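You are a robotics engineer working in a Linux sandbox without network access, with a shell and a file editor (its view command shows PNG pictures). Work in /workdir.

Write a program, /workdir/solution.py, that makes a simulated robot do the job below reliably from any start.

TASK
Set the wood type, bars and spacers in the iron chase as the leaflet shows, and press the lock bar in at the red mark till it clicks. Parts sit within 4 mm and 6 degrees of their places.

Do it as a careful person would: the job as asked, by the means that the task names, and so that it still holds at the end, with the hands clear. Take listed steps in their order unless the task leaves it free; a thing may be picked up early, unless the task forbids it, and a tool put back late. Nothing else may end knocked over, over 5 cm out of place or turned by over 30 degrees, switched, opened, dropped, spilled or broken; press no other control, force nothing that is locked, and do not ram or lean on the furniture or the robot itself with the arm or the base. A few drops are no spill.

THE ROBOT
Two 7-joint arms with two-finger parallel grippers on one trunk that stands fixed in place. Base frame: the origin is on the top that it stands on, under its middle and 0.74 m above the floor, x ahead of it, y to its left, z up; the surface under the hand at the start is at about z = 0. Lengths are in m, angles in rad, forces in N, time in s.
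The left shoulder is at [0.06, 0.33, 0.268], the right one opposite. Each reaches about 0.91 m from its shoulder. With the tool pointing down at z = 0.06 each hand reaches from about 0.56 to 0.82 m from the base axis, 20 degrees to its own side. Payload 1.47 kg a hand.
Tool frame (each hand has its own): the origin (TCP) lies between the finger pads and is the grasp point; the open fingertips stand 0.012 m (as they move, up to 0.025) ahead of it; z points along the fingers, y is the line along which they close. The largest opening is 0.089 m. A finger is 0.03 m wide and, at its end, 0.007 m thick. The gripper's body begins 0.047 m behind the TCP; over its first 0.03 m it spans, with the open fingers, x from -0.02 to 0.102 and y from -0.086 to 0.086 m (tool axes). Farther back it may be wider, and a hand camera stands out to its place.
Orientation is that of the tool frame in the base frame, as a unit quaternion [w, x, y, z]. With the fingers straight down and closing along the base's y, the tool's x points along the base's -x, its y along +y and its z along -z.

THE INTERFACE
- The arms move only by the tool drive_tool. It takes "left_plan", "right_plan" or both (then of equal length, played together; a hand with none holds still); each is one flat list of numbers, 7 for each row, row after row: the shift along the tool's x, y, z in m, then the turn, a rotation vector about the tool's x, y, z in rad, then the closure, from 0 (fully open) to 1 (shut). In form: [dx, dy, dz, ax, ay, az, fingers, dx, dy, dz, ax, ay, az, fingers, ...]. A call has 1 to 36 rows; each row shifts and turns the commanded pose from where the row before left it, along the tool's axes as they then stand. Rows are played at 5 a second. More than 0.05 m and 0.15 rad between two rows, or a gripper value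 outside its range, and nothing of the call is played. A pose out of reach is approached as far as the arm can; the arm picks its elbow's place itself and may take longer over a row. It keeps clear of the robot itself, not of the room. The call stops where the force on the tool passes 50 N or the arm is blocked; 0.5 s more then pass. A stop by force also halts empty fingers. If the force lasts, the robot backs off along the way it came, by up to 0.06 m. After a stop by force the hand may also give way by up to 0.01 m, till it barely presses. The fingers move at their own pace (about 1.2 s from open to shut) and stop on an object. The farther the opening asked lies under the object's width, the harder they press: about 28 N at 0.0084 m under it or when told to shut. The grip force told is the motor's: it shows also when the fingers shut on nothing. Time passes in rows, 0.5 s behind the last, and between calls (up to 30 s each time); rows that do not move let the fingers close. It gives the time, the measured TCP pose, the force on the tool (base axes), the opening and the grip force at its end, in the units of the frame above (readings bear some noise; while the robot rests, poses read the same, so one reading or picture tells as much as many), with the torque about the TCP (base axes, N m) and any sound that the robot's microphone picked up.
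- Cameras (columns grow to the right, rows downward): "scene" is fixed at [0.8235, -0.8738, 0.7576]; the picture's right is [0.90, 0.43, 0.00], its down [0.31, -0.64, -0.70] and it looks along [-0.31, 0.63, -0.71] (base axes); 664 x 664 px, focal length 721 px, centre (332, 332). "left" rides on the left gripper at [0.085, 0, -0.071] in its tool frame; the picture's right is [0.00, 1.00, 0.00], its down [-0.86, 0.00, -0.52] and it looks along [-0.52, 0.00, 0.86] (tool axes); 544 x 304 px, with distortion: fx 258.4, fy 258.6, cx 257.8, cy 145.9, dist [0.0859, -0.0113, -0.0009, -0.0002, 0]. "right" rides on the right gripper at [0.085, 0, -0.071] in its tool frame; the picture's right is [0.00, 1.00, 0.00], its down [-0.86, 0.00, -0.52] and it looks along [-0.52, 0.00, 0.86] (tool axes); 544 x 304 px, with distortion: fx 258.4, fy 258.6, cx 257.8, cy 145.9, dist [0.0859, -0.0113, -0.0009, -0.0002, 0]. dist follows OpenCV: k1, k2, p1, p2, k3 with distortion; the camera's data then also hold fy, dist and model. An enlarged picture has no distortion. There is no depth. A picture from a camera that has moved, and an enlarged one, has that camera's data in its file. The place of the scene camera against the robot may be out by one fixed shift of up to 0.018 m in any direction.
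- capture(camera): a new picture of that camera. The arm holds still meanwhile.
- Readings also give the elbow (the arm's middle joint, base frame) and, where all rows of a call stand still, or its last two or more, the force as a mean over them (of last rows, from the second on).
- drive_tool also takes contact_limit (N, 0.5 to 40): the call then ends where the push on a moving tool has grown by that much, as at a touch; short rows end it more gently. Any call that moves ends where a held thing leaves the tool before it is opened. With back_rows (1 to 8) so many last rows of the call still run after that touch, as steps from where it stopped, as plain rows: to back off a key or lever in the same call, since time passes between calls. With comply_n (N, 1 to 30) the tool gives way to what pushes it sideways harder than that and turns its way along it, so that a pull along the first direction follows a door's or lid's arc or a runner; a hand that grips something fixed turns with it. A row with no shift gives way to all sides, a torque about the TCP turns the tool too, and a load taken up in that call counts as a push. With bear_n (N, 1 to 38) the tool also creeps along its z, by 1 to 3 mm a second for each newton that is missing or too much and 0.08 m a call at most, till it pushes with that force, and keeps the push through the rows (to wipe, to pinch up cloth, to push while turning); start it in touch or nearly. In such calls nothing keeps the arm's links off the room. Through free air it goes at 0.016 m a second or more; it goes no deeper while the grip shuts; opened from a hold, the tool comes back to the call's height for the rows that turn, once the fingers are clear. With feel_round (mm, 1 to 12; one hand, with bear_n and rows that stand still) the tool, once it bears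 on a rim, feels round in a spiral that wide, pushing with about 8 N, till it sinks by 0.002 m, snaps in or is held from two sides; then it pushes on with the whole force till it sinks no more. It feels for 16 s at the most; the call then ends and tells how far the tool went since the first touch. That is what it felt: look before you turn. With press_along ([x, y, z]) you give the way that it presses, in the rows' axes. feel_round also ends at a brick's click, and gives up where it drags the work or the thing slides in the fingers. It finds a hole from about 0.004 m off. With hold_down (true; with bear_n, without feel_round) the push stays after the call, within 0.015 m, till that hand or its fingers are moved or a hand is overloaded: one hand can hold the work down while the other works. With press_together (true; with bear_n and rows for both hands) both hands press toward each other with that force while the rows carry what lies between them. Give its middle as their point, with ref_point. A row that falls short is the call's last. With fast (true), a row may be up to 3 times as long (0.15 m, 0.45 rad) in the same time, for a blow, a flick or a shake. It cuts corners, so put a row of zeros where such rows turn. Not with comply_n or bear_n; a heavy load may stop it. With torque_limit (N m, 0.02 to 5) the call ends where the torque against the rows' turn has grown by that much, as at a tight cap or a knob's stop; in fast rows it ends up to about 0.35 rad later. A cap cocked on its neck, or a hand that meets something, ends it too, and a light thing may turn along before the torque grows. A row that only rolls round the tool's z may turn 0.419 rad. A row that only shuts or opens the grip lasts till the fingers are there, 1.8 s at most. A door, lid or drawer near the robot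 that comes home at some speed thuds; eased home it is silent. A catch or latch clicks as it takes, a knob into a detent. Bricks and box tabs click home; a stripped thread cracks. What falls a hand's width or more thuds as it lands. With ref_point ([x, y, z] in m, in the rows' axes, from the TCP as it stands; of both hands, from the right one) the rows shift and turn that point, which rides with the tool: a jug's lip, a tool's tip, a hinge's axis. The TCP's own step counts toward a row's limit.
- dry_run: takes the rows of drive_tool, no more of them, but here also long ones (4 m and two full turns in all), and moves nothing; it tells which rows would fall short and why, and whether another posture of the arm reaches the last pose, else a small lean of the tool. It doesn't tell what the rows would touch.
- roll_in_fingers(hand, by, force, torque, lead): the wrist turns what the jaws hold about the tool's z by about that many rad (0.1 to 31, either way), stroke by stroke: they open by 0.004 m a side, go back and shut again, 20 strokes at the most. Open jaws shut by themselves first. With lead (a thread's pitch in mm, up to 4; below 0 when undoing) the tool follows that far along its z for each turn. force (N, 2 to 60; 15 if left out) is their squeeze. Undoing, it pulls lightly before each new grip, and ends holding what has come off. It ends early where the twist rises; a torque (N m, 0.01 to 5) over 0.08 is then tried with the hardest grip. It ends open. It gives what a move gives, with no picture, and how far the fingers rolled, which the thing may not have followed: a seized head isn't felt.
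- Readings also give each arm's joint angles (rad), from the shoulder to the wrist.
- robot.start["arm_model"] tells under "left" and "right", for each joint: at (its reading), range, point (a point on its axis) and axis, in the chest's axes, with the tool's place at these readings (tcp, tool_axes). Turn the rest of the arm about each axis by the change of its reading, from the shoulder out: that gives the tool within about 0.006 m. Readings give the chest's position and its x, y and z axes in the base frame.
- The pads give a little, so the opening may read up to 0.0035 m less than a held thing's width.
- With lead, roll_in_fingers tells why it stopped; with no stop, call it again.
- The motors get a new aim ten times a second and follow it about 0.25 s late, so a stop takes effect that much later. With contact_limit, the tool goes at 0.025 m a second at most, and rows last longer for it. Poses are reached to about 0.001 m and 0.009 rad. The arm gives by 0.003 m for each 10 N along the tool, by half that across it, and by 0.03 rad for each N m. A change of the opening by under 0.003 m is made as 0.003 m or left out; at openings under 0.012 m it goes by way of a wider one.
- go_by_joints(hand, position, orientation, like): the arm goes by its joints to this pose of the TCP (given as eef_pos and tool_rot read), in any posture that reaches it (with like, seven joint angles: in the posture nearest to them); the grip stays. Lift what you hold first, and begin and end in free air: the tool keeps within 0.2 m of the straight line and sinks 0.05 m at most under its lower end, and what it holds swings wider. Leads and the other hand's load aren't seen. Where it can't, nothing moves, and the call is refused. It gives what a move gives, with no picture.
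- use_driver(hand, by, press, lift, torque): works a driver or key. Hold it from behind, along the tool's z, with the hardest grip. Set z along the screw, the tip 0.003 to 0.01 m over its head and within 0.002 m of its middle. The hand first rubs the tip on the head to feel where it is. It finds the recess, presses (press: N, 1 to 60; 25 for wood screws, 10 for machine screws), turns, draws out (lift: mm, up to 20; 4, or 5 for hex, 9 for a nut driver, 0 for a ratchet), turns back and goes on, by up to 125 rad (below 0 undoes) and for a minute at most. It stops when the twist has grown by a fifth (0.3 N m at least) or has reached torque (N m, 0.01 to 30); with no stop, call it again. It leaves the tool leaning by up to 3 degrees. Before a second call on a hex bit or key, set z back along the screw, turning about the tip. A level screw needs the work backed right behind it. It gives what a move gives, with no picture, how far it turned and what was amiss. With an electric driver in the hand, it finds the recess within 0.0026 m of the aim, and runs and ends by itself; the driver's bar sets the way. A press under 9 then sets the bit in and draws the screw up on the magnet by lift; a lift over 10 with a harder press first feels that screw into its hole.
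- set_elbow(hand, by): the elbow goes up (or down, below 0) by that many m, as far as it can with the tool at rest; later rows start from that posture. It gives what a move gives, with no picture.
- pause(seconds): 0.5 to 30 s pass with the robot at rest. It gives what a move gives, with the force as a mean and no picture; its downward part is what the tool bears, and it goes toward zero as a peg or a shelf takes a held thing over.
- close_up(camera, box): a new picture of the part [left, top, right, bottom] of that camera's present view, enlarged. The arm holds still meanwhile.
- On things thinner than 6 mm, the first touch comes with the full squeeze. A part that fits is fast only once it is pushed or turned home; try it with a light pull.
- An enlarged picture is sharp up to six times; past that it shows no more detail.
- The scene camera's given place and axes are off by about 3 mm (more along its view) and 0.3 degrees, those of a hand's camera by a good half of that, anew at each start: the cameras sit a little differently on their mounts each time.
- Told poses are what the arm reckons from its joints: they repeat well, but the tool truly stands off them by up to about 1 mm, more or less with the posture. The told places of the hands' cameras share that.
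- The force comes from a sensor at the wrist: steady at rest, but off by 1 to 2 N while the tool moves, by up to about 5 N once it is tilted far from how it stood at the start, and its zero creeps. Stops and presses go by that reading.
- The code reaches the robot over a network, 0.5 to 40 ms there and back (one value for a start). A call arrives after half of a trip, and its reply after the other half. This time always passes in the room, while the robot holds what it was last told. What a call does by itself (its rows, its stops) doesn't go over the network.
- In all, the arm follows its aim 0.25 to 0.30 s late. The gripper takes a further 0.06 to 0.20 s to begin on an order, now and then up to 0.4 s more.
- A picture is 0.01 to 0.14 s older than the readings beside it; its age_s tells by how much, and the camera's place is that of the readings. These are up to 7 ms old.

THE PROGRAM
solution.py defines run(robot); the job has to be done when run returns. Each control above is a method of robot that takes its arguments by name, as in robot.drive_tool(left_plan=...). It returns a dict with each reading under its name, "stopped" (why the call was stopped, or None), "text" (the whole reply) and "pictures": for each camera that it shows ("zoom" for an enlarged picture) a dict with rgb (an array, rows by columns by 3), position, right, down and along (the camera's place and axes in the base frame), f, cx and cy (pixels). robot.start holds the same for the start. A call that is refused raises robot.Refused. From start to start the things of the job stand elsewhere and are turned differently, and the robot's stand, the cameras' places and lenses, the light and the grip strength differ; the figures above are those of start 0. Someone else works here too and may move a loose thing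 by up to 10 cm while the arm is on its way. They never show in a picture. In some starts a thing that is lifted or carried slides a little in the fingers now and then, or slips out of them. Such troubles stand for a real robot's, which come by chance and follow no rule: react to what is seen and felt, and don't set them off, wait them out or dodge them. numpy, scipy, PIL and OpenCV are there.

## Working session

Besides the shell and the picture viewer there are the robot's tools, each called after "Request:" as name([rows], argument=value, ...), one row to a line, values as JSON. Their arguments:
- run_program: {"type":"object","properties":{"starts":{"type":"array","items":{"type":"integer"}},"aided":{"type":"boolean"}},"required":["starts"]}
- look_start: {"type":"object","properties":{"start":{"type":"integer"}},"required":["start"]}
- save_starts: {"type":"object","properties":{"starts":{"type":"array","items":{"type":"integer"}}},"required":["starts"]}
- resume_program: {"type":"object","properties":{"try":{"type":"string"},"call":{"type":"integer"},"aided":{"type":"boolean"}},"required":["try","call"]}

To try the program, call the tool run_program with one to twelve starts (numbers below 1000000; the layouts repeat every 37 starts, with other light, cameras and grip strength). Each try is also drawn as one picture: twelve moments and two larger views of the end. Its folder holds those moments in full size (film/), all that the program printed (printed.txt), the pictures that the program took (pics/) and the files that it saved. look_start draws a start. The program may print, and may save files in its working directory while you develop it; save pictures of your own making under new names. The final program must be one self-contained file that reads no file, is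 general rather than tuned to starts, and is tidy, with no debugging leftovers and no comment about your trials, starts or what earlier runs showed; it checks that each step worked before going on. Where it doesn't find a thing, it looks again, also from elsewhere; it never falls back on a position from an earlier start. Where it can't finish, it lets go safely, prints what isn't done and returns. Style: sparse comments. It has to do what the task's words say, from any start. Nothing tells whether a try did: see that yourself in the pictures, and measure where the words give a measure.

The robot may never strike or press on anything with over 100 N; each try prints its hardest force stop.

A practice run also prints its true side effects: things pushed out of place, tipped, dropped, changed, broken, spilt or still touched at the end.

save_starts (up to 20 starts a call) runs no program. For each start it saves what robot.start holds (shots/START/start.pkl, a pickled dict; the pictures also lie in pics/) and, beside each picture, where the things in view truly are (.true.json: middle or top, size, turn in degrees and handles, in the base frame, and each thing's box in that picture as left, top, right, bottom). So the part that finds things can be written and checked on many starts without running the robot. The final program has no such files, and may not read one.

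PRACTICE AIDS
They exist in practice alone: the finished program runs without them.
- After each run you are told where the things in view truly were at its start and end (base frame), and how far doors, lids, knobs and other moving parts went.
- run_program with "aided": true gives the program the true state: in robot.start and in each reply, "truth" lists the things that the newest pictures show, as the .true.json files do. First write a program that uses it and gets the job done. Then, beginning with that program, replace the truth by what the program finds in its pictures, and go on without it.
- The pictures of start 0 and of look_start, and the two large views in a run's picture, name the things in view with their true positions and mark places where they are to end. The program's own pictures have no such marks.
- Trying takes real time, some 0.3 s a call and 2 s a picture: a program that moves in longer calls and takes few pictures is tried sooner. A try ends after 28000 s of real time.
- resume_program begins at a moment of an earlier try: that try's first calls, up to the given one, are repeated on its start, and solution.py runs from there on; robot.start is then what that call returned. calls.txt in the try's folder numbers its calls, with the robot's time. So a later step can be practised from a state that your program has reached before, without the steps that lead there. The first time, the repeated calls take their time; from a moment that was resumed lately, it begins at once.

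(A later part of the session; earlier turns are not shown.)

```bash
cd /workdir; cat src/40_fit.py src/45_things.py src/50_find.py
```

```text
# ---------------------------------------------------------------- fitting shapes to pictures

class Shape:
    """Edges of a thing, each with the change of colour that is met on crossing it inward."""

    def __init__(self, solids, *edges):
        self.solids = solids
        rows = [row for group in edges for row in group]
        self.points, self.along, self.inward, self.normals, self.change = (np.array(x, float) for x in zip(*rows))


def edge(a, b, inward, normals, change, spacing):
    length = np.linalg.norm(b - a)
    count = max(1, int(length / (spacing * MM)))
    return [(a + (b - a) * (i + 0.5) / count, (b - a) / length, inward, normals, change) for i in range(count)]


def silhouette(solid, change, spacing=3):
    (T, half), axes, rows = solid, np.eye(3), []
    for i, a, b in product(range(3), (-1, 1), (-1, 1)):
        first, second = a * axes[i - 1], b * axes[i - 2]
        middle, reach = T[:3, 3] + (first + second) * half, axes[i] * (half - MM)
        rows += edge(middle - reach, middle + reach, -first - second, (first, second), change, spacing)
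    return rows


def outline(corners, height, change, spacing=3, rim=False):
    """A level polygon (mm) with its inside on the left; a rim counts only where it hides its wall."""
    corners, rows = np.c_[corners, np.full(len(corners), height)] * MM, []
    for a, b in zip(corners, np.roll(corners, -1, 0)):
        inward = np.cross(UP, unit(b - a))
        rows += edge(a, b, inward, (UP, inward if rim else -UP), change, spacing)
    return rows


def rectangle(left, front, right, back):
    return [(left, front), (right, front), (right, back), (left, back)]


def edges_seen(picture, shape, T, reach, others=()):
    """For each edge point in view: its place, the way across it, how far off it is seen, and how clearly."""
    R, origin = T[:3, :3], picture.origin
    points = apply(T, shape.points)
    facing = np.einsum("nkj,nj->nk", shape.normals, (points - origin) @ R) < 0
    keep = (facing[:, 0] != facing[:, 1]) & picture.shows(points)
    keep[keep] = ~hidden(points[keep], origin, moved(T, shape.solids) + list(others), -0.2 * MM)
    points, along, change = points[keep], shape.along[keep] @ R.T, shape.change[keep]
    if not len(points):
        return points, points, np.zeros(0), np.zeros(0)
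    across = unit(np.cross(points - origin, along))
    across *= np.sign(np.sum(across * (shape.inward[keep] @ R.T), 1) + 1e-12)[:, None]
    pixel = np.linalg.norm(points - origin, axis=1).mean() / picture.f
    reach = max(reach, 1.5 * pixel)
    steps, step = np.linspace(-2 * reach, 2 * reach, 41, retstep=True)
    middle = picture.pixels(points)
    aside, ahead = (picture.pixels(points + MM * way) - middle for way in (across, along))
    lines = middle[:, None] + steps[:, None] / MM * aside[:, None]
    profile = sum(sample(picture.values, lines + k * ahead[:, None]) for k in (-0.7, 0, 0.7))
    blur = max(0.7 * pixel / step, 1.0)
    smooth, level = (cv2.GaussianBlur(profile, (0, 1), width, borderType=cv2.BORDER_REPLICATE) for width in (blur, 5 * blur))
    slope = np.gradient(smooth, axis=1) * 2.5 * blur / level
    strength = np.where(change.any(1)[:, None], np.einsum("nsc,nc->ns", slope, change), np.linalg.norm(slope, axis=2))
    before, here, after = strength[:, :-2], strength[:, 1:-1], strength[:, 2:]
    merit = np.where((here > before) & (here >= after), here, 0) * np.exp(-0.5 * (steps[1:-1] / reach) ** 2)
    best = np.arange(len(points)), merit.argmax(1)
    a, b, c = before[best], here[best], after[best]
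    offset = steps[1:-1][best[1]] + step * np.clip(0.5 * (a - c) / np.minimum(a - 2 * b + c, -1e-9), -1, 1)
    return points, across, offset, np.clip(merit[best] / 0.12, 0, 1)


def trust(offset, clearness, reach):
    return np.sqrt(clearness / (1 + (offset / (0.5 * reach)) ** 2))


def fingertips(opening):
    y, z, x, rows = opening / 2, tip_ahead(opening) - 2 * MM, FINGER_HALF_WIDTH + 0.2 * MM, []
    for side in (-1, 1):
        rows += edge(np.array([-11 * MM, side * y, z]), np.array([11 * MM, side * y, z]), (0, side, 0), (UP, -UP), DARKER, 0.7)
        rows += edge(np.array([x, side * (y + 3 * MM), z]), np.array([x, side * (y + 6 * MM), z]), (-1, 0, 0), (UP, -UP), DARKER, 0.15)
    return Shape([], rows)


def calibrate(eye, T, of_chase, of_fingers):
    """Fits the camera's seat on the hand together with the place of the chase."""
    def rows_of(picture, shape, at, reach, weight):
        points, across, offset, clearness = edges_seen(picture, shape, at, reach * MM)
        way, ray = across @ picture.camera[:3, :3], apply(inverse(picture.camera), points)
        own = np.c_[across, np.cross(points - T[:3, 3], across)[:, 2]] * (at is T)
        return weight * np.c_[own, -way, np.cross(way, ray), offset] * trust(offset, clearness, reach * MM)[:, None]

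    stages = [(CHASE_OUTSIDE, r) for r in (12, 9, 6, 5, 4, 3, 2, 1.5)] + [(CHASE, r) for r in (1.5, 1.5, 1, 0.8, 0.6, 0.6, 0.6)]
    for shape, reach in stages:
        firm = np.r_[0.01, 0.01, 0.01, 0.001, np.repeat([0.1, 0.3], 3) * max(reach, 1) ** 2]
        rows = [np.c_[np.diag(firm), -firm * np.r_[0, 0, 0, 0, eye.offset[:3, 3], turn_of(eye.offset)]]]
        rows += [rows_of(picture, shape, T, reach, 1) for picture in of_chase]
        rows += [rows_of(picture, fingertips(picture.opening), picture.tool, min(reach, 3), 3) for picture in of_fingers]
        rows = np.vstack(rows)
        x = np.linalg.lstsq(rows[:, :-1], rows[:, -1], rcond=None)[0]
        T = pose(T[:3, 3] + x[:3], turn(x[3] * UP) @ T[:3, :3])
        eye.offset = eye.offset @ pose(x[4:7], x[7:])
    return T


FREE, LEVEL, FLAT = np.zeros((0, 6)), np.eye(6)[3:5], np.eye(6)[2:5]


def fit(shape, T, pictures, reaches, others=(), held=FREE):
    """Moves a pose till the shape's edges lie on those in the pictures, but not along the held twists."""
    firm = np.vstack([np.diag(np.repeat([0.3, 0.01], 3)), 100 * held])
    for reach in reaches:
        rows = [np.c_[firm, np.zeros(len(firm))]]
        for picture in pictures:
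            points, across, offset, clearness = edges_seen(picture, shape, T, reach * MM, others)
            rows.append(np.c_[across, np.cross(points - T[:3, 3], across), offset]
                        * trust(offset, clearness, reach * MM)[:, None])
        rows = np.vstack(rows)
        x = np.linalg.lstsq(rows[:, :-1], rows[:, -1], rcond=None)[0]
        T = pose(T[:3, 3] + x[:3], turn(x[3:]) @ T[:3, :3])
    return T


def support(shape, T, pictures, others=(), reach=1.0):
    """The share of the edges in view that the pictures show where they should be, and their number."""
    found = [edges_seen(picture, shape, T, reach * MM, others)[2:] for picture in pictures] + [([], [])]
    offset, clearness = (np.concatenate(x) for x in zip(*found))
    hits = np.minimum(2 * clearness, 1) * np.exp(-0.5 * (offset / (0.8 * reach * MM)) ** 2)
    return hits.sum() / max(len(hits), 1), len(hits)

# ---------------------------------------------------------------- the things of the job

ANY, LIGHTER, DARKER, IRON = (0, 0, 0), (0.3, 0.6, 0.1), (-0.3, -0.6, -0.1), (-0.3, -1, 0.9)
INKED, AMBER, BROWN, RED = (-0.7, -0.3, 0), (0.7, 0, -0.7), (0.4, -0.4, -0.6), (0.5, -0.9, 0)

# The chase's frame lies on the middle of its floor: x along the rows, y away from the red mark.
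RIM, HALF_ROW, HALF_DEPTH = 13 * MM, 75 * MM, 81 * MM
CHASE_BODY = box([-89, -95, -5], [89, 95, 13])
WALLS = [box([-89, -95, -5], [-75, 95, 13]), box([75, -95, -5], [89, 95, 13]),
         box([-89, -95, -5], [89, -81, 13]), box([-89, 81, -5], [89, 95, 13])]
CHASE_OUTSIDE = Shape(WALLS, silhouette(CHASE_BODY, IRON, 4))
CHASE = Shape(WALLS, [row for row in silhouette(CHASE_BODY, DARKER, 4) if row[0][2] > 0],
              outline(rectangle(-75, -81, 75, 81), 0, LIGHTER, 4),
              outline(rectangle(-75, -81, 75, 81), 13, LIGHTER, 4, rim=True),
              outline(rectangle(-40.3, -92.3, 40.3, -83.7), 13, RED))

# Width of each block and the mirrored face of its letter as seen from above, in mm.
TYPE = {
    "O": (26.8, "0,20.7 -3.9,20.3 -7.7,18.6 -10.3,15.4 -11.5,11 -11.5,-11 -10.3,-15.4 -7.7,-18.6 -3.9,-20.3 0,-20.7 "
                "3.9,-20.3 7.7,-18.6 10.3,-15.4 11.5,-11 11.5,11 10.3,15.4 7.7,18.6 3.9,20.3 | "
                "0,13.4 1.7,12.6 2.3,10.5 2.3,-10.5 1.7,-12.6 0,-13.4 -1.7,-12.6 -2.3,-10.5 -2.3,10.5 -1.7,12.6"),
    "P": (26.8, "-1.7,20.7 -6.1,19.7 -9,17.6 -10.9,13.6 -11.4,10.4 -11.4,5.9 -10.2,0.3 -8.6,-2 -6.1,-3.5 -2,-4.2 "
                "2.2,-4.2 2.2,-20.7 11.4,-20.7 11.4,20.7 | 2.2,13.2 2.2,3.2 -0.8,3.5 -2.1,5.5 -2.1,10.7 -0.8,12.9"),
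    "E": (23.2, "9.7,20.7 -9,20.7 -9,12.9 0.2,12.9 0.2,4.5 -8.6,4.5 -8.6,-3.2 0.2,-3.2 0.2,-12.8 -9.7,-12.8 "
                "-9.7,-20.7 9.7,-20.7"),
    "N": (27.0, "-11.5,20.7 -11.5,-20.7 -2.3,-20.7 2.2,-1 2.6,-20.7 11.5,-20.7 11.5,20.7 2.3,20.7 -2.2,1 -2.6,20.7"),
    "S": (26.6, "1.7,20.7 -2.2,20.6 -7,19.1 -9.8,16 -10.9,12.4 -11,8.8 -1.8,8.8 -1.7,12.1 0.3,13.4 2.3,12 2,9.6 "
                "-6.9,1.3 -10.3,-3.2 -11.4,-6.7 -11.3,-11.1 -9.6,-16.6 -7,-19.3 -2.2,-20.7 4.3,-20.2 7.9,-18.6 "
                "10.4,-15.4 11.3,-11.2 11.3,-5.3 2.4,-5.3 2.3,-11.8 0,-13.5 -2.1,-12 -2.2,-8 1.2,-3.4 7.1,1.6 "
                "10.1,5.2 11.2,8.5 11.1,12.6 9.5,16.9 6.5,19.5"),
    "T": (24.7, "10.3,20.7 -10.3,20.7 -10.3,12.9 -4.7,12.9 -4.7,-20.7 4.7,-20.7 4.7,12.9 10.3,12.9"),
    "U": (26.7, "-11.4,20.7 -11.4,-10.8 -10.5,-14.8 -7.9,-18.5 -4.2,-20.3 0,-20.7 4.2,-20.3 7.9,-18.5 10.5,-14.8 "
                "11.4,-10.8 11.4,20.7 2.4,20.7 2.4,-10.7 1.6,-12.7 0,-13.3 -1.6,-12.7 -2.4,-10.7 -2.4,20.7"),
    "D": (27.1, "11.6,20.7 -2.6,20.7 -6.1,19.9 -9,18.2 -10.8,15.4 -11.6,11.5 -11.6,-11.5 -10.6,-15.4 -8.6,-18.4 "
                "-6.1,-19.9 -2.6,-20.7 11.6,-20.7 | 2.3,13.5 2.3,-13.5 -0.8,-13.3 -2.3,-11.3 -2.3,11.3 -0.8,13.3"),
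    "I": (14.0, "-4.5,20.7 -4.5,-20.7 4.5,-20.7 4.5,20.7"),
}


def skin(solid, spacing=4 * MM):
    """Points spread over the faces of a box, with the faces' normals."""
    (T, half), points, normals = solid, [], []
    for i, side in product(range(3), (-1, 1)):
        ticks = [np.linspace(2 * MM - h, h - 2 * MM, max(2, int(2 * h / spacing))) for h in half]
        ticks[i] = [side * half[i]]
        face = list(product(*ticks))
        points += face
        normals += [side * np.eye(3)[i]] * len(face)
    return apply(T, points), np.array(normals)


class Kind:
    """A sort of part, in a frame at its middle whose axes are those of the chase once it is set."""

    def __init__(self, name, size):
        self.name, self.size, self.half = name, np.array(size) * MM, np.array(size) * MM / 2
        self.letter, self.long, self.two_way = name in TYPE, size[0] > 100, name not in tuple("PESTUD")
        self.material = {"spacer": "pale", "bar": "brown", "lock": "red"}.get(name, "amber")
        x, y, z = np.array(size) / 2
        self.solids = [box([-x, -y, -z], [x, y, z])]
        body = box([-x, -y, -z], [x, y, z - 3 * (self.material == "amber")])
        if self.letter:
            self.face = [np.array([xy.split(",") for xy in loop.split()], float) for loop in TYPE[name][1].split("|")]
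            relief = box([*self.face[0].min(0), z - 3], [*self.face[0].max(0), z])
            edges = [outline(loop, z, INKED, 2.5) for loop in self.face]
            self.shape, self.top = Shape([body, relief], silhouette(body, AMBER), *edges), Shape([body, relief], *edges)
            self.grid = np.array(list(product(np.arange(-x + 0.3, x, 0.8), np.arange(-y + 0.3, y, 0.8), [z]))) * MM
            self.inked = self.inks(self.grid[:, 0], self.grid[:, 1])
        elif name == "block":
            self.shape = Shape([body], silhouette(body, AMBER, 2))
        elif name == "lock":
            self.solids = [box([-x, -y, -z], [x, y, 13 - z]), box([-40, -6, 13 - z], [40, 6, z])]
            body = self.solids[1]
            self.shape = self.top = Shape(self.solids, silhouette(body, RED, 2),
                                          outline(rectangle(-x, -y, x, y), 13 - z, ANY, 4))
        else:
            self.shape = self.top = Shape(self.solids, silhouette(body, BROWN if self.long else ANY),
                                          outline(rectangle(-x, -y, x, y), z, ANY, 6 if self.long else 3))
        self.skin = skin(body)

    def inks(self, x, y):
        """How much ink the letter's face has at these places."""
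        sheet = np.zeros((400, 400), np.float32)
        cv2.fillPoly(sheet, [np.round(loop * 5 + 200).astype(np.int32) for loop in self.face], 1)
        return ndimage.map_coordinates(cv2.blur(sheet, (5, 5)), [y / MM * 5 + 200, x / MM * 5 + 200], order=1)


KINDS = {name: Kind(name, (width, 45, 23)) for name, (width, _) in TYPE.items()}
KINDS.update(spacer=Kind("spacer", (21, 45, 17)), bar=Kind("bar", (148, 16, 17)), lock=Kind("lock", (148, 20, 22)))
# Type whose face is not in sight, with the letter that is as wide.
BLOCKS = {Kind("block", (TYPE[name][0], 45, 23)): KINDS[name] for name in "OEI"}

# ---------------------------------------------------------------- finding things

CELL = 2 * MM
HALF_TURN = pose(rotation=np.pi * UP)
ON_SIDE, ON_END, FACE_DOWN = (pose(rotation=np.pi / 2 * axis) for axis in (Y_AXIS, X_AXIS, 2 * Y_AXIS))


class Part:
    def __init__(self, kind, T, score=1.0):
        self.kind, self.T, self.score = kind, T, score

    @property
    def place(self):
        return self.T[:3, 3]

    @property
    def solids(self):
        return moved(self.T, self.kind.solids)

    @property
    def toppled(self):
        return tilt_of(self.T) > 35 * DEG


def solids_of(parts):
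    return [solid for part in parts for solid in part.solids]


def stencil_axes(reach, angle, cell=CELL):
    """The x and y, in mm, of a square stencil's cells in a frame turned by the angle."""
    y, x = np.mgrid[-reach:reach + 1, -reach:reach + 1] * cell / MM
    return x * np.cos(angle) + y * np.sin(angle), y * np.cos(angle) - x * np.sin(angle)


def within(x, y, half_x, half_y):
    return ramp(np.abs(x), half_x + 1, half_x - 1) * ramp(np.abs(y), half_y + 1, half_y - 1)


def contrast(plus, minus):
    return plus / plus.sum() - minus / minus.sum()


def stencil(name, angle):
    """The kernels, one a layer, that answer to a thing seen from above."""
    if name in TYPE:
        x, y = stencil_axes(16, angle)
        ink = KINDS[name].inks(x * MM, y * MM)
        return [contrast(ink, within(x, y, KINDS[name].half[0] / MM + 3, 25.5) * (1 - ink))]
    if name == "spacer":
        x, y = stencil_axes(14, angle)
        down, right = np.gradient(within(x, y, 10.5, 22.5))
        total, inside = np.hypot(down, right).sum(), within(x, y, 6, 18)
        return [down / total, right / total, -0.7 * inside / inside.sum()]
    if name == "chase":
        x, y = stencil_axes(32, angle, 2.5 * CELL)
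        body, mark = within(x, y, 89, 95), within(x, y + 88, 40, 6)
        return [contrast(body - within(x, y, 75, 81), within(x, y, 105, 111) - within(x, y, 93, 99)), 0.5 * mark / mark.sum()]
    length, width = {"bar": (74, 8), "lock": (40, 6), "block": (12, 21)}[name]
    x, y = stencil_axes(max(length, width) // 2 + 8, angle)
    ends = within(x, y, length + 9, width) - within(x, y, length + 2, width)
    flanks = within(x, y, length, width + 10) - within(x, y, length, width + 4)
    return [contrast(within(x, y, length, width), ends / ends.sum() + flanks / flanks.sum())]


@lru_cache(None)
def stencils(names, step):
    labels = [(name, angle * DEG) for name in names
              for angle in range(0, 360 if name in ("P", "E", "T", "U", "chase") else 180, step)]
    return labels, np.array([stencil(*label) for label in labels], np.float32)


class Ground:
    """A picture laid out on a level plane round a point."""

    def __init__(self, picture, middle, radius, wanted, cell=CELL):
        ticks = np.arange(-radius, radius, cell)
        x, y = np.meshgrid(middle[0] + ticks, middle[1] + ticks)
        points = np.dstack([x, y, np.full_like(x, middle[2])])
        seen = picture.shows(points)
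        crop = (ndimage.find_objects(seen.astype(np.uint8)) or [np.s_[:2, :2]])[0]
        self.picture, self.points, self.seen, self.cell = picture, points[crop], seen[crop], cell
        self.wanted = self.seen & wanted(self.points)
        self.blur = 0.4 * cell * picture.f / np.linalg.norm(middle - picture.origin)

    def layer(self, name, width=0.0):
        values = self.picture.read(cv2.GaussianBlur(self.picture.layers[name], (0, 0), self.blur), self.points)
        return ndimage.gaussian_filter(values * self.seen, width / self.cell)

    def search(self, names, step, layers, allowed, least):
        """The local best matches of the things' stencils as (score, name, pose), the best first."""
        labels, kernels = stencils(tuple(names), step)
        reach = kernels.shape[-1] // 2
        padded = np.pad(np.array(layers, np.float32), ((0, 0), (reach, reach), (reach, reach)))
        windows = np.lib.stride_tricks.sliding_window_view(padded, kernels.shape[1:])[0]
        best, which = np.zeros(self.seen.shape), np.zeros(self.seen.shape, int)
        cells = np.argwhere(allowed & self.wanted)
        for first in range(0, len(cells), 300):
            at = tuple(cells[first:first + 300].T)
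            scores = windows[at].reshape(len(at[0]), -1) @ kernels.reshape(len(labels), -1).T
            best[at], which[at] = scores.max(1), scores.argmax(1)
        tops = zip(*np.nonzero((best > least) & (best == ndimage.maximum_filter(best, 9))))
        found = [(best[at], labels[which[at]][0], pose(self.points[at], labels[which[at]][1] * UP)) for at in tops]
        return sorted(found, key=lambda seed: -seed[0])

    def seeds(self):
        layer = self.layer
        slope = np.array(np.gradient(layer("sheen"))) * ndimage.binary_erosion(self.seen)
        slope /= np.hypot(np.hypot(*slope), 0.05)
        return (self.search(TYPE, 10, [layer("ink")], (layer("amber", 12 * MM) > 0.02) & (layer("ink", 8 * MM) > 0.15), 0.4)
                + self.search(["bar"], 3, [layer("brown")], layer("brown", 3 * MM) > 0.6, 0.45)
                + self.search(["lock"], 5, [layer("red")], layer("red", 2 * MM) > 0.5, 0.45)
                + self.search(["block"], 15, [layer("amber")], layer("amber", 4 * MM) > 0.75, 0.35)
                + self.search(["spacer"], 6, [*slope, np.hypot(*slope)], layer("pale", 6 * MM) > 0.8, 0.3)[:5])


def likeness(kind, T, pictures, others):
    """How well the pictures show this letter's face at the pose; None if the face is turned away."""
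    points, scores = apply(T, kind.grid), []
    for picture in pictures:
        keep = picture.shows(points) & ~hidden(points, picture.origin, others, -0.2 * MM)
        if keep.mean() > 0.7 and unit(picture.origin - T[:3, 3]) @ T[:3, 2] > 0.35:
            red, inked = picture.read(picture.values, points[keep])[:, 0], kind.inked[keep]
            ink = ramp(red / np.percentile(red, 25), 2.3, 1.1)
            scores.append(np.mean((ink - ink.mean()) * (inked - inked.mean())) / (ink.std() * inked.std() + 0.003))
    return np.mean(scores) if scores else None


def colouring(kind, T, pictures, others):
    """The share of the part's faces in view that have its colour."""
    points, normals, values = apply(T, kind.skin[0]), kind.skin[1] @ T[:3, :3].T, [np.zeros(1)]
    for picture in pictures:
        keep = (np.sum(unit(picture.origin - points) * normals, 1) > 0.3) & picture.shows(points)
        keep[keep] = ~hidden(points[keep], picture.origin, moved(T, kind.shape.solids) + others, -0.2 * MM)
        if keep.any():
            values.append(picture.read(picture.layers[kind.material], points[keep]))
    return np.concatenate(values).mean() if len(values) > 1 else 0.5


def judge(kind, T, pictures, others=(), shape=None):
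    """A score from 0 to 1 for the claim that such a part lies at the pose."""
    others, shape = near(T[:3, 3], others, 0.11), shape or kind.shape
    share, count = support(shape, T, pictures, others)
    looks = likeness(kind, T, pictures, others) if kind.letter else None
    looks = colouring(kind, T, pictures, others) if looks is None else looks
    return min(share, looks + 0.1) * min(1.0, count / (0.3 * len(shape.points)))


def read_letter(kind, T, pictures, others):
    """Which letter the block at the pose is and which way round, judged in the picture that shows it best."""
    def sharpness(picture):
        ray = picture.origin - T[:3, 3]
        return picture.shows(apply(T, kind.grid)).mean() ** 4 * picture.f * (ray @ T[:3, 2]) / (ray @ ray)

    best = [max(pictures, key=sharpness)]
    seen = fit(kind.shape, T, best, (1.5, 1), others)
    claims = [(KINDS[name], flip) for name in TYPE for flip in (np.eye(4), HALF_TURN)[:1 if KINDS[name].two_way else 2]]
    claims.sort(key=lambda claim: -(likeness(claim[0], seen @ claim[1], best, others) or 0))
    scores = [likeness(kind, fit(kind.shape, seen @ flip, best, (1.5, 1), others), best, others) or 0
              for kind, flip in claims[:3]]
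    kind, flip = claims[np.argmax(scores)]
    return kind, T @ flip


def showing(kind, T, pictures):
    return [picture for picture in pictures if picture.shows(apply(T, kind.shape.points)).mean() > 0.3]


def settle(kind, T, pictures, others, reaches=(4, 3, 2, 1.5, 1)):
    """Refines a guess, reading a letter anew, and scores it."""
    others = near(T[:3, 3], others, 0.11)
    T = fit(kind.shape, T, pictures, reaches, others)
    if kind.letter and likeness(kind, T, pictures, others) is not None:
        kind, T = read_letter(kind, T, pictures, others)
        T = fit(kind.shape, T, pictures, (1.5, 1, 1), others)
    return Part(kind, T, judge(kind, T, pictures, others))


def grow(kind, top, picture, pictures, others):
    """Makes a part of a seed, whose height one picture leaves open."""
    T = shifted(top, -(np.abs(top[2, :3]) @ kind.half) * UP)
    heights = T[2, 3] + np.arange(-12, 13, 4) * MM
    T = fit(kind.shape, T, [picture], (5, 4, 3), near(top[:3, 3], others, 0.11), LEVEL)
    pictures, ray = showing(kind, T, pictures), unit(T[:3, 3] - picture.origin)
    if not pictures:
        return Part(kind, T, 0.0)
    tries = [shifted(T, ray * (height - T[2, 3]) / ray[2]) for height in heights]
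    T = max(tries, key=lambda T: support(kind.shape, T, pictures, reach=2.5)[0])
    return settle(kind, T, pictures, others)


def tumbled(top, picture, pictures, others):
    """Makes a part of bare wood: type with its face to the side where that is seen, else to a hidden side."""
    ray, guesses = unit(top[:3, 3] - picture.origin), []
    ground, others = ground_under(top[:3, 3], others), near(top[:3, 3], others, 0.11)
    for kind, rest, spin in product(BLOCKS, (ON_SIDE, ON_END, FACE_DOWN), (0, np.pi / 2)):
        T = top @ pose(rotation=spin * UP) @ rest
        T = shifted(T, ray * (ground + np.abs(T[2, :3]) @ kind.half - T[2, 3]) / ray[2])
        T = fit(kind.shape, T, pictures, (7, 5, 3, 2, 1.5), others, FLAT)
        guesses.append(Part(kind, T, support(kind.shape, T, pictures, others, 1.5)[0]))
    guesses.sort(key=lambda guess: -guess.score)
    block = max([guesses[0]] + [settle(guess.kind, guess.T, pictures, others) for guess in guesses[:3]],
                key=lambda guess: judge(guess.kind, guess.T, pictures, others) + 0.1 * (guess is guesses[0]))
    ways = [block.T, block.T @ pose([0, 0, -3 * MM]) @ FACE_DOWN]
    ways.sort(key=lambda T: max(unit(picture.origin - T[:3, 3]) @ T[:3, 2] for picture in pictures))
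    letter = settle(BLOCKS[block.kind], ways[1], pictures, others, (2, 1.5, 1))
    if (likeness(letter.kind, letter.T, pictures, others) or 0) > 0.55:
        return letter
    return Part(block.kind, ways[0], 0.9 * judge(block.kind, ways[0], pictures, others))


def laid_flat(part, picture, pictures, fixed):
    """The part lying flat on what is under it, or None if the pictures do not bear that out."""
    T, kind, ray = part.T, part.kind, unit(part.place - picture.origin)
    axis = np.abs(T[2, :3]).argmax()
    up, rise = T[:3, axis] * np.sign(T[2, axis]), ground_under(part.place, fixed) + kind.half[axis] - T[2, 3]
    if abs(rise) > (6 if len(pictures) > 1 else 20) * MM or up[2] < np.cos(14 * DEG):
        return None
    T = pose(part.place + ray * rise / ray[2], turn(unit(np.cross(up, UP)) * np.arccos(min(up[2], 1))) @ T[:3, :3])
    T = fit(kind.shape, T, pictures, (3, 2, 1.5, 1, 1), near(part.place, fixed, 0.11), FLAT)
    flat = Part(kind, T, judge(kind, T, pictures, fixed))
    return flat if flat.score > max(part.score - 0.18, 0.45) and clearance(flat.solids, fixed) > -2.5 * MM else None


def part_of(name, top, picture, pictures, fixed, others):
    """The part that a seed stands for, or None."""
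    if name == "block":
        part = tumbled(top, picture, pictures, fixed + others)
    else:
        part = grow(KINDS[name], top, picture, pictures, fixed + others)
    if name == "spacer" and part.score < 0.8:
        part = max(part, grow(part.kind, top @ ON_SIDE, picture, pictures, fixed + others), key=lambda x: x.score)
    if part.score < 0.45 or clearance(part.solids, fixed) < -5 * MM:
        return None
    flat = laid_flat(part, picture, showing(part.kind, part.T, pictures), fixed)
    borne = clearance(part.solids, [solid for solid in fixed if solid[0][2, 2] > 0.99] + others) < 5 * MM
    # Grain and paint on the board look much like a spacer's edges, so a spacer has to be plain to see.
    if name == "spacer":
        return flat if flat and flat.score > 0.7 else part if borne and part.score > 0.85 else None
    return flat or (part if borne else None)


def find_parts(pictures, middle, radius, fixed, wanted):
    """The parts that the pictures show round a point, apart from the fixed solids."""
    parts = []
    seeds = [(seed, picture) for picture in pictures for seed in Ground(picture, middle, radius, wanted).seeds()]
    seeds.sort(key=lambda x: (x[0][1] == "spacer", x[0][1] == "block", -x[0][0]))
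    for (_, name, top), picture in seeds:
        known = solids_of(part for part in parts if part.score > (0.5 if name == "block" else 0.68))
        behind = picture.lift(picture.pixels(top[None, :3, 3]), top[2, 3] - 12 * MM)
        if name == "block" and hidden(behind, picture.origin, known + fixed, 2 * MM)[0]:
            continue
        if near(top[:3, 3] - 5 * MM * UP, known + fixed, 3 * MM):
            continue
        part = part_of(name, top, picture, pictures, fixed, known)
        rivals = [other for other in parts if part and clearance(part.solids, other.solids) < -4 * MM]
        if part and all(part.score > other.score for other in rivals):
            parts = [other for other in parts if other not in rivals] + [part]
    return parts
```

```bash
cd /workdir; cat src/60_bench.py src/70_grips.py
```

```text
# ---------------------------------------------------------------- the workplace

# What stands round the chase, in the frame that the chase has at first.
TABLE = box([-900, -900, -60], [900, 900, -14])
BOARD = box([-390, -122, -14], [390, 152, -5])
LEAFLET = moved(pose([0, 0.168, -0.014], [-37 * DEG, 0, 0]), [box([-130, 0, 0], [334, 150, 290])])
PAINTS = box([-900, 290, -14], [900, 900, 220])
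ROOM = [TABLE, BOARD, PAINTS, *LEAFLET]
OVER_LOOSE_PARTS = box([-900, -900, -14], [900, 900, 19])
FLOOR = box([-75, -81, -5], [75, 81, 0])

SPACERS = 2
SIGHT = CAMERA_MOUNT[:3, :3] @ unit(np.array([0, -0.12, 1]))


def corners_of(boxes, grow=0.0):
    return np.vstack([apply(T, CORNERS * (half + grow)) for T, half in boxes])


class Bench:
    """Moves the hand about, takes its pictures and keeps what they tell of the things on the table."""

    def __init__(self, robot):
        self.robot, self.arm, self.eye = robot, Arm(robot, "right"), Eye()
        self.lens = robot.start["pictures"]["right"]
        self.room, self.chase, self.loose, self.set, self.held = None, None, [], {}, None
        self.misses = []

    @property
    def fixed(self):
        return [] if self.room is None else moved(self.room, ROOM) + moved(self.chase, [FLOOR, *WALLS])

    def solids(self, but=None):
        return self.fixed + solids_of(part for part in [*self.loose, *self.set.values()] if part is not but)

    def near_chase(self, point, margin):
        return np.all(np.abs(apply(inverse(self.chase), point)[:2]) < CHASE_BODY[1][:2] + margin)

    def travel(self, goal):
        """Takes the hand over all that may lie about, no higher than it must, to a pose in free air."""
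        arm = self.arm
        solids = self.solids() + ([] if self.room is None else moved(self.room, [OVER_LOOSE_PARTS]))
        body = hand_boxes(max(arm.opening, arm.asked)) + (self.held.solids if self.held else [])
        for rise in (0, 0.01, 0.02, 0.035, 0.06, 0.1, 0.15, 0.22):
            top = max(arm.aim[2, 3], goal[2, 3]) + rise
            up, over = (shifted(T, (top - T[2, 3]) * UP) for T in (arm.aim, goal))
            if all(clearance(moved(T, body), solids) > 5 * MM for T in arm.way(up, over, 0.015, True)):
                break
        rising = arm.way(arm.aim, up, 0.03) + [up] if top > arm.aim[2, 3] + MM else []
        sinking = [over] + arm.way(over, goal, 0.03) if top > goal[2, 3] + MM else []
        if arm.play(rising + arm.way(up, over, 0.03, True) + sinking + [goal]):
            raise Trouble("the hand was stopped on its way")
        arm.arrive(goal)

    def shoot(self, points=None, masked=True):
        """An enlarged picture that holds the points, or the whole view."""
        lens = self.lens
        size = np.array(lens["rgb"].shape[1::-1])
        low, high = np.zeros(2), size
        if points is not None:
            seen = apply(inverse(self.arm.measured @ CAMERA_MOUNT @ self.eye.offset), points)
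            rays = seen[:, :2] / np.maximum(seen[:, 2:], 0.01)
            bulge = 1 + lens["dist"][0] * np.minimum(np.sum(rays ** 2, 1, keepdims=True), 1.5)
            pixels = [lens["cx"], lens["cy"]] + lens["f"] * rays * bulge
            low, high = np.clip(pixels.min(0), 0, size - 50), np.clip(pixels.max(0), 50, size)
        reply = self.robot.close_up(camera="right", box=[int(x) for x in (*low, *high)])
        return Picture(reply["pictures"]["zoom"], self.eye, self.arm.measured[:3, 3], self.arm.opening, masked)

    def viewpoints(self, target, distance, heading, lean=0.0, offsets=((0, 0, 0),)):
        """Tool poses, turned and leaning as near to the wish as may be, from which the camera sees the target."""
        solids = self.solids()
        options = product(np.arange(-180, 180, 20) * DEG, np.array([0, 15, 30, 42, -15, -30]) * DEG)
        for spin, tilt in sorted(options, key=lambda x: abs(x[0]) + 5 * abs(x[1] - lean)):
            R = pointing_down(heading + spin, tilt)
            eye = target - distance * R @ SIGHT
            poses = [pose(eye + offset - R @ CAMERA_MOUNT[:3, 3], R) for offset in offsets]
            if all(self.arm.posture(T) is not None and clearance(moved(T, hand_boxes(OPEN)), solids) > 0.02 for T in poses):
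                return poses
        return []

    def views(self, poses, points=None):
        pictures = []
        self.arm.asked = OPEN
        for T in sorted(poses, key=lambda T: apart(T, self.arm.aim)[0]):
            self.travel(T)
            if T[2, 3] > 0.12 and not pictures:
                self.arm.straighten()
            pictures.append(self.shoot(points))
        return pictures

    def two_views(self, target, distance, heading, lean, points=None):
        across = 0.27 * distance * np.array([-np.sin(heading), np.cos(heading), 0])
        return self.views(self.viewpoints(target, distance, heading, lean, (across, -across)), points)

    def nearer(self, heading):
        """The heading or its opposite, whichever is nearer to the tool's."""
        return heading + np.pi * (abs(wrap(heading - heading_of(self.arm.aim))) > np.pi / 2)

    def spot_chase(self):
        for x, y in ((0.47, 0.0), (0.42, 0.2), (0.42, -0.2), (0.3, 0.0)) * 2:
            middle = np.r_[self.arm.shoulder[:2] + (x, y), 0.027]
            for picture in self.views(self.viewpoints(middle, 0.5, self.arm.azimuth(middle), 15 * DEG)):
                self.eye.balance(picture)
                ground = Ground(picture, middle, 0.5, lambda points: True, 2.5 * CELL)
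                layers = [ground.layer("iron"), ground.layer("red")]
                for _, _, top in ground.search(["chase"], 5, layers, ground.layer("iron", 0.06) > 0.12, 0.65):
                    yield shifted(top, -RIM * UP)

    def find_chase(self):
        """Finds the chase, and learns from it and from the fingertips how the camera sits."""
        for guess in self.spot_chase():
            self.room = self.chase = guess
            of_chase, heading = [], heading_of(guess)
            for spin, distance in ((0, 0.24), (0, 0.16), (90, 0.3), (180, 0.24), (-75, 0.32)):
                poses = self.viewpoints(apply(guess, RIM * UP), distance, heading + spin * DEG)
                of_chase += self.views(poses, corners_of(moved(guess, [CHASE_BODY]), 12 * MM))
            for T in self.viewpoints(apply(guess, [0, -0.25, 0]), 0.22, heading - 90 * DEG):
                self.travel(T)
            tips = [apply(self.arm.measured, [0, side * OPEN / 2, tip_ahead(OPEN)]) for side in (-1, 1)]
            of_fingers = [self.shoot(tip + CORNERS * 20 * MM, masked=False) for tip in tips]
            self.room = self.chase = calibrate(self.eye, guess, of_chase, of_fingers)
            if support(CHASE, self.chase, of_chase)[0] > 0.55 and self.feel_floor():
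                return
            self.room, self.eye.offset = None, np.eye(4)
        raise Trouble("the chase was not found")

    def feel_floor(self):
        """Touches the floor of the empty chase, and corrects its height and the camera's by that."""
        arm = self.arm
        arm.fingers(0)
        touch = pose(self.chase[:3, 3] + tip_ahead(0) * UP, pointing_down(heading_of(self.chase)))
        self.travel(shifted(touch, 0.025 * UP))
        felt = (not arm.creep(shifted(touch, 4 * MM * UP))) and arm.creep(shifted(touch, -4 * MM * UP), 0.7 * MM, 3.0)
        error = arm.measured[2, 3] - touch[2, 3]
        arm.line(shifted(touch, 0.03 * UP))
        if felt:
            self.room = self.chase = shifted(self.chase, error * UP)
            self.eye.offset = shifted(self.eye.offset, -error * CAMERA_MOUNT[2, :3])
        return felt

    def move_chase(self, T):
        for part in self.set.values():
            part.T = T @ inverse(self.chase) @ part.T
        self.chase = T

    def shows_chase(self, pictures, T, others=()):
        return support(CHASE, T, pictures, solids_of(self.set.values()) + list(others), 1.5)[0] > 0.45

    def follow_chase(self, pictures):
        """Fits the chase anew; tells whether it is where it was thought to be, or nearly."""
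        T = fit(CHASE, self.chase, pictures, (2, 1.5, 1, 0.8, 0.6), solids_of(self.set.values()), FLAT)
        found = self.shows_chase(pictures, T)
        if found:
            self.move_chase(T)
        return found

    def view_chase(self, margin=5 * MM):
        return self.two_views(apply(self.chase, RIM * UP), 0.22, self.nearer(heading_of(self.chase)), 30 * DEG,
                              corners_of(moved(self.chase, [CHASE_BODY]), margin))

    def find_chase_again(self):
        for guess in self.spot_chase():
            self.move_chase(shifted(guess, (self.room[2, 3] - guess[2, 3]) * UP))
            pictures = self.view_chase(15 * MM)
            self.move_chase(fit(CHASE_OUTSIDE, self.chase, pictures, (12, 9, 6, 5, 4, 3, 2), held=FLAT))
            if self.follow_chase(pictures):
                return pictures
        raise Trouble("the chase was not found again")

    def look(self, target, heading, distance=0.22, lean=15 * DEG):
        """Looks at a place from two sides and renews what is known of the loose parts at its height."""
        pictures = self.two_views(target, distance, heading, lean)
        middle = np.r_[target[:2], max(self.chase[2, 3] + 15 * MM, target[2] + 8 * MM)]

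        def in_view(part):
            corners = corners_of(part.solids)
            return (pictures and corners[:, 2].max() > middle[2] - 15 * MM
                    and all(picture.shows(corners).mean() > 0.7 for picture in pictures))

        def wanted(points):
            return apply(inverse(self.room), points)[..., 1] < 0.2

        found = find_parts(pictures, middle, distance, self.fixed + solids_of(self.set.values()), wanted)
        self.loose = [part for part in self.loose if not in_view(part)]
        for part in found:
            if part.score < 0.8 and sum(np.linalg.norm(part.place - miss) < 0.015 for miss in self.misses) > 1:
                continue
            rivals = [other for other in self.loose if clearance(part.solids, other.solids) < -4 * MM]
            if in_view(part) or not rivals:
                self.loose = [other for other in self.loose if other not in rivals] + [part]
        spacers = sorted((part for part in self.loose if part.kind.name == "spacer"), key=lambda part: -part.score)
        to_set = SPACERS - sum(part.kind.name == "spacer" for part in self.set.values())
        self.loose = [part for part in self.loose if part not in spacers[to_set:]]
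        return pictures

    def look_round(self, place, spin=0.0):
        self.look(place, self.nearer(heading_of(self.room) + spin), 0.29)

# ---------------------------------------------------------------- grips

HOVER = 0.04
LEANS = np.array([0, 15, -15, 30, -30, 36, -36, 44, -44, 54, -54]) * DEG
SKEWS = np.array([0, 15, -15, 30, -30, 45, -45]) * DEG
PAD = np.array(list(product(np.arange(-13, 14, 2), [0], -np.arange(2, 30, 2)))) * MM


class Grip:
    """A tool pose in a part's frame, with the width that the fingers hold; they may come at the part askew."""

    def __init__(self, tip, x, z, width, skew=(0, 0, 0)):
        self.T = pose(tip - tip_ahead(width) * z, np.column_stack([x, np.cross(z, x), z]))
        self.width, self.approach = width, pose(rotation=skew) @ self.T


def backed(T, distance):
    return T @ pose([0, 0, -distance])


def setting_grip(kind, depth, side):
    """From above across the row, with the fingers clear of the side that goes against the neighbour."""
    along = 0 if kind.long else FINGER_HALF_WIDTH + 1.5 * MM - kind.half[0]
    return Grip(np.array([along, 0, kind.half[2] - depth]), side * X_AXIS, -UP, 2 * kind.solids[-1][1][1])


def rough_grips(part):
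    """Grips for a part however it lies, as (cost, grip)."""
    (body, half), up = part.kind.solids[0], part.T[2, :3]
    upright = np.eye(3)[np.abs(up).argmax()]
    for across, width in zip(np.eye(3), 2 * half):
        if abs(across @ up) > 0.45 or width > 0.06:
            continue
        down = unit(across * (across @ up) - up)
        aside, bottom = np.cross(across, down), np.abs(down) @ half
        reach = np.abs(aside) @ half
        for lean, along, margin in product(LEANS, np.array([0, 0.35, -0.35, 0.7, -0.7]) * reach, np.array([3, 7, 11, 15]) * MM):
            z = turn(across * lean) @ down
            tip = body[:3, 3] + along * aside + (bottom - margin - FINGER_HALF_WIDTH * abs(np.sin(lean))) * down
            pad = tip - body[:3, 3] + PAD @ np.array([np.cross(across, z), across, z])
            touching = pad[np.all(np.abs(pad) < half, 1)]
            if len(touching) < 16:
                continue
            cost = abs(lean) / 0.5 + 30 / len(touching) + np.linalg.norm(touching.mean(0)) / 0.02
            central = not part.kind.long and len(touching) > 35 and abs(touching.mean(0) @ aside) < 5 * MM
            for side, skew in product((1, -1), SKEWS if central else SKEWS[:1]):
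                yield cost + abs(skew) / 0.15, Grip(tip, side * np.cross(across, z), z, width, skew * upright)


def best_opening(bench, part, tool, width):
    """The opening that leaves the fingers most room on their way in, or None if there is too little."""
    if any(bench.arm.posture(T) is None for T in (tool, backed(tool, HOVER))):
        return None
    others = near(part.place, bench.solids(but=part), 0.2)
    if clearance(moved(tool, hand_boxes(width)), others) < 1.5 * MM:
        return None
    rooms = {}
    for opening in width + np.array([18, 26, 13, 9, 6]) * MM:
        hand = [solid for back in (0, HOVER / 2) for solid in moved(backed(tool, back), hand_boxes(opening))]
        rooms[opening] = min(clearance(hand, others), clearance(hand, part.solids) - MM)
        if rooms[opening] > 4 * MM:
            return opening
    opening = max(rooms, key=rooms.get)
    return opening if rooms[opening] > 1.5 * MM else None
```

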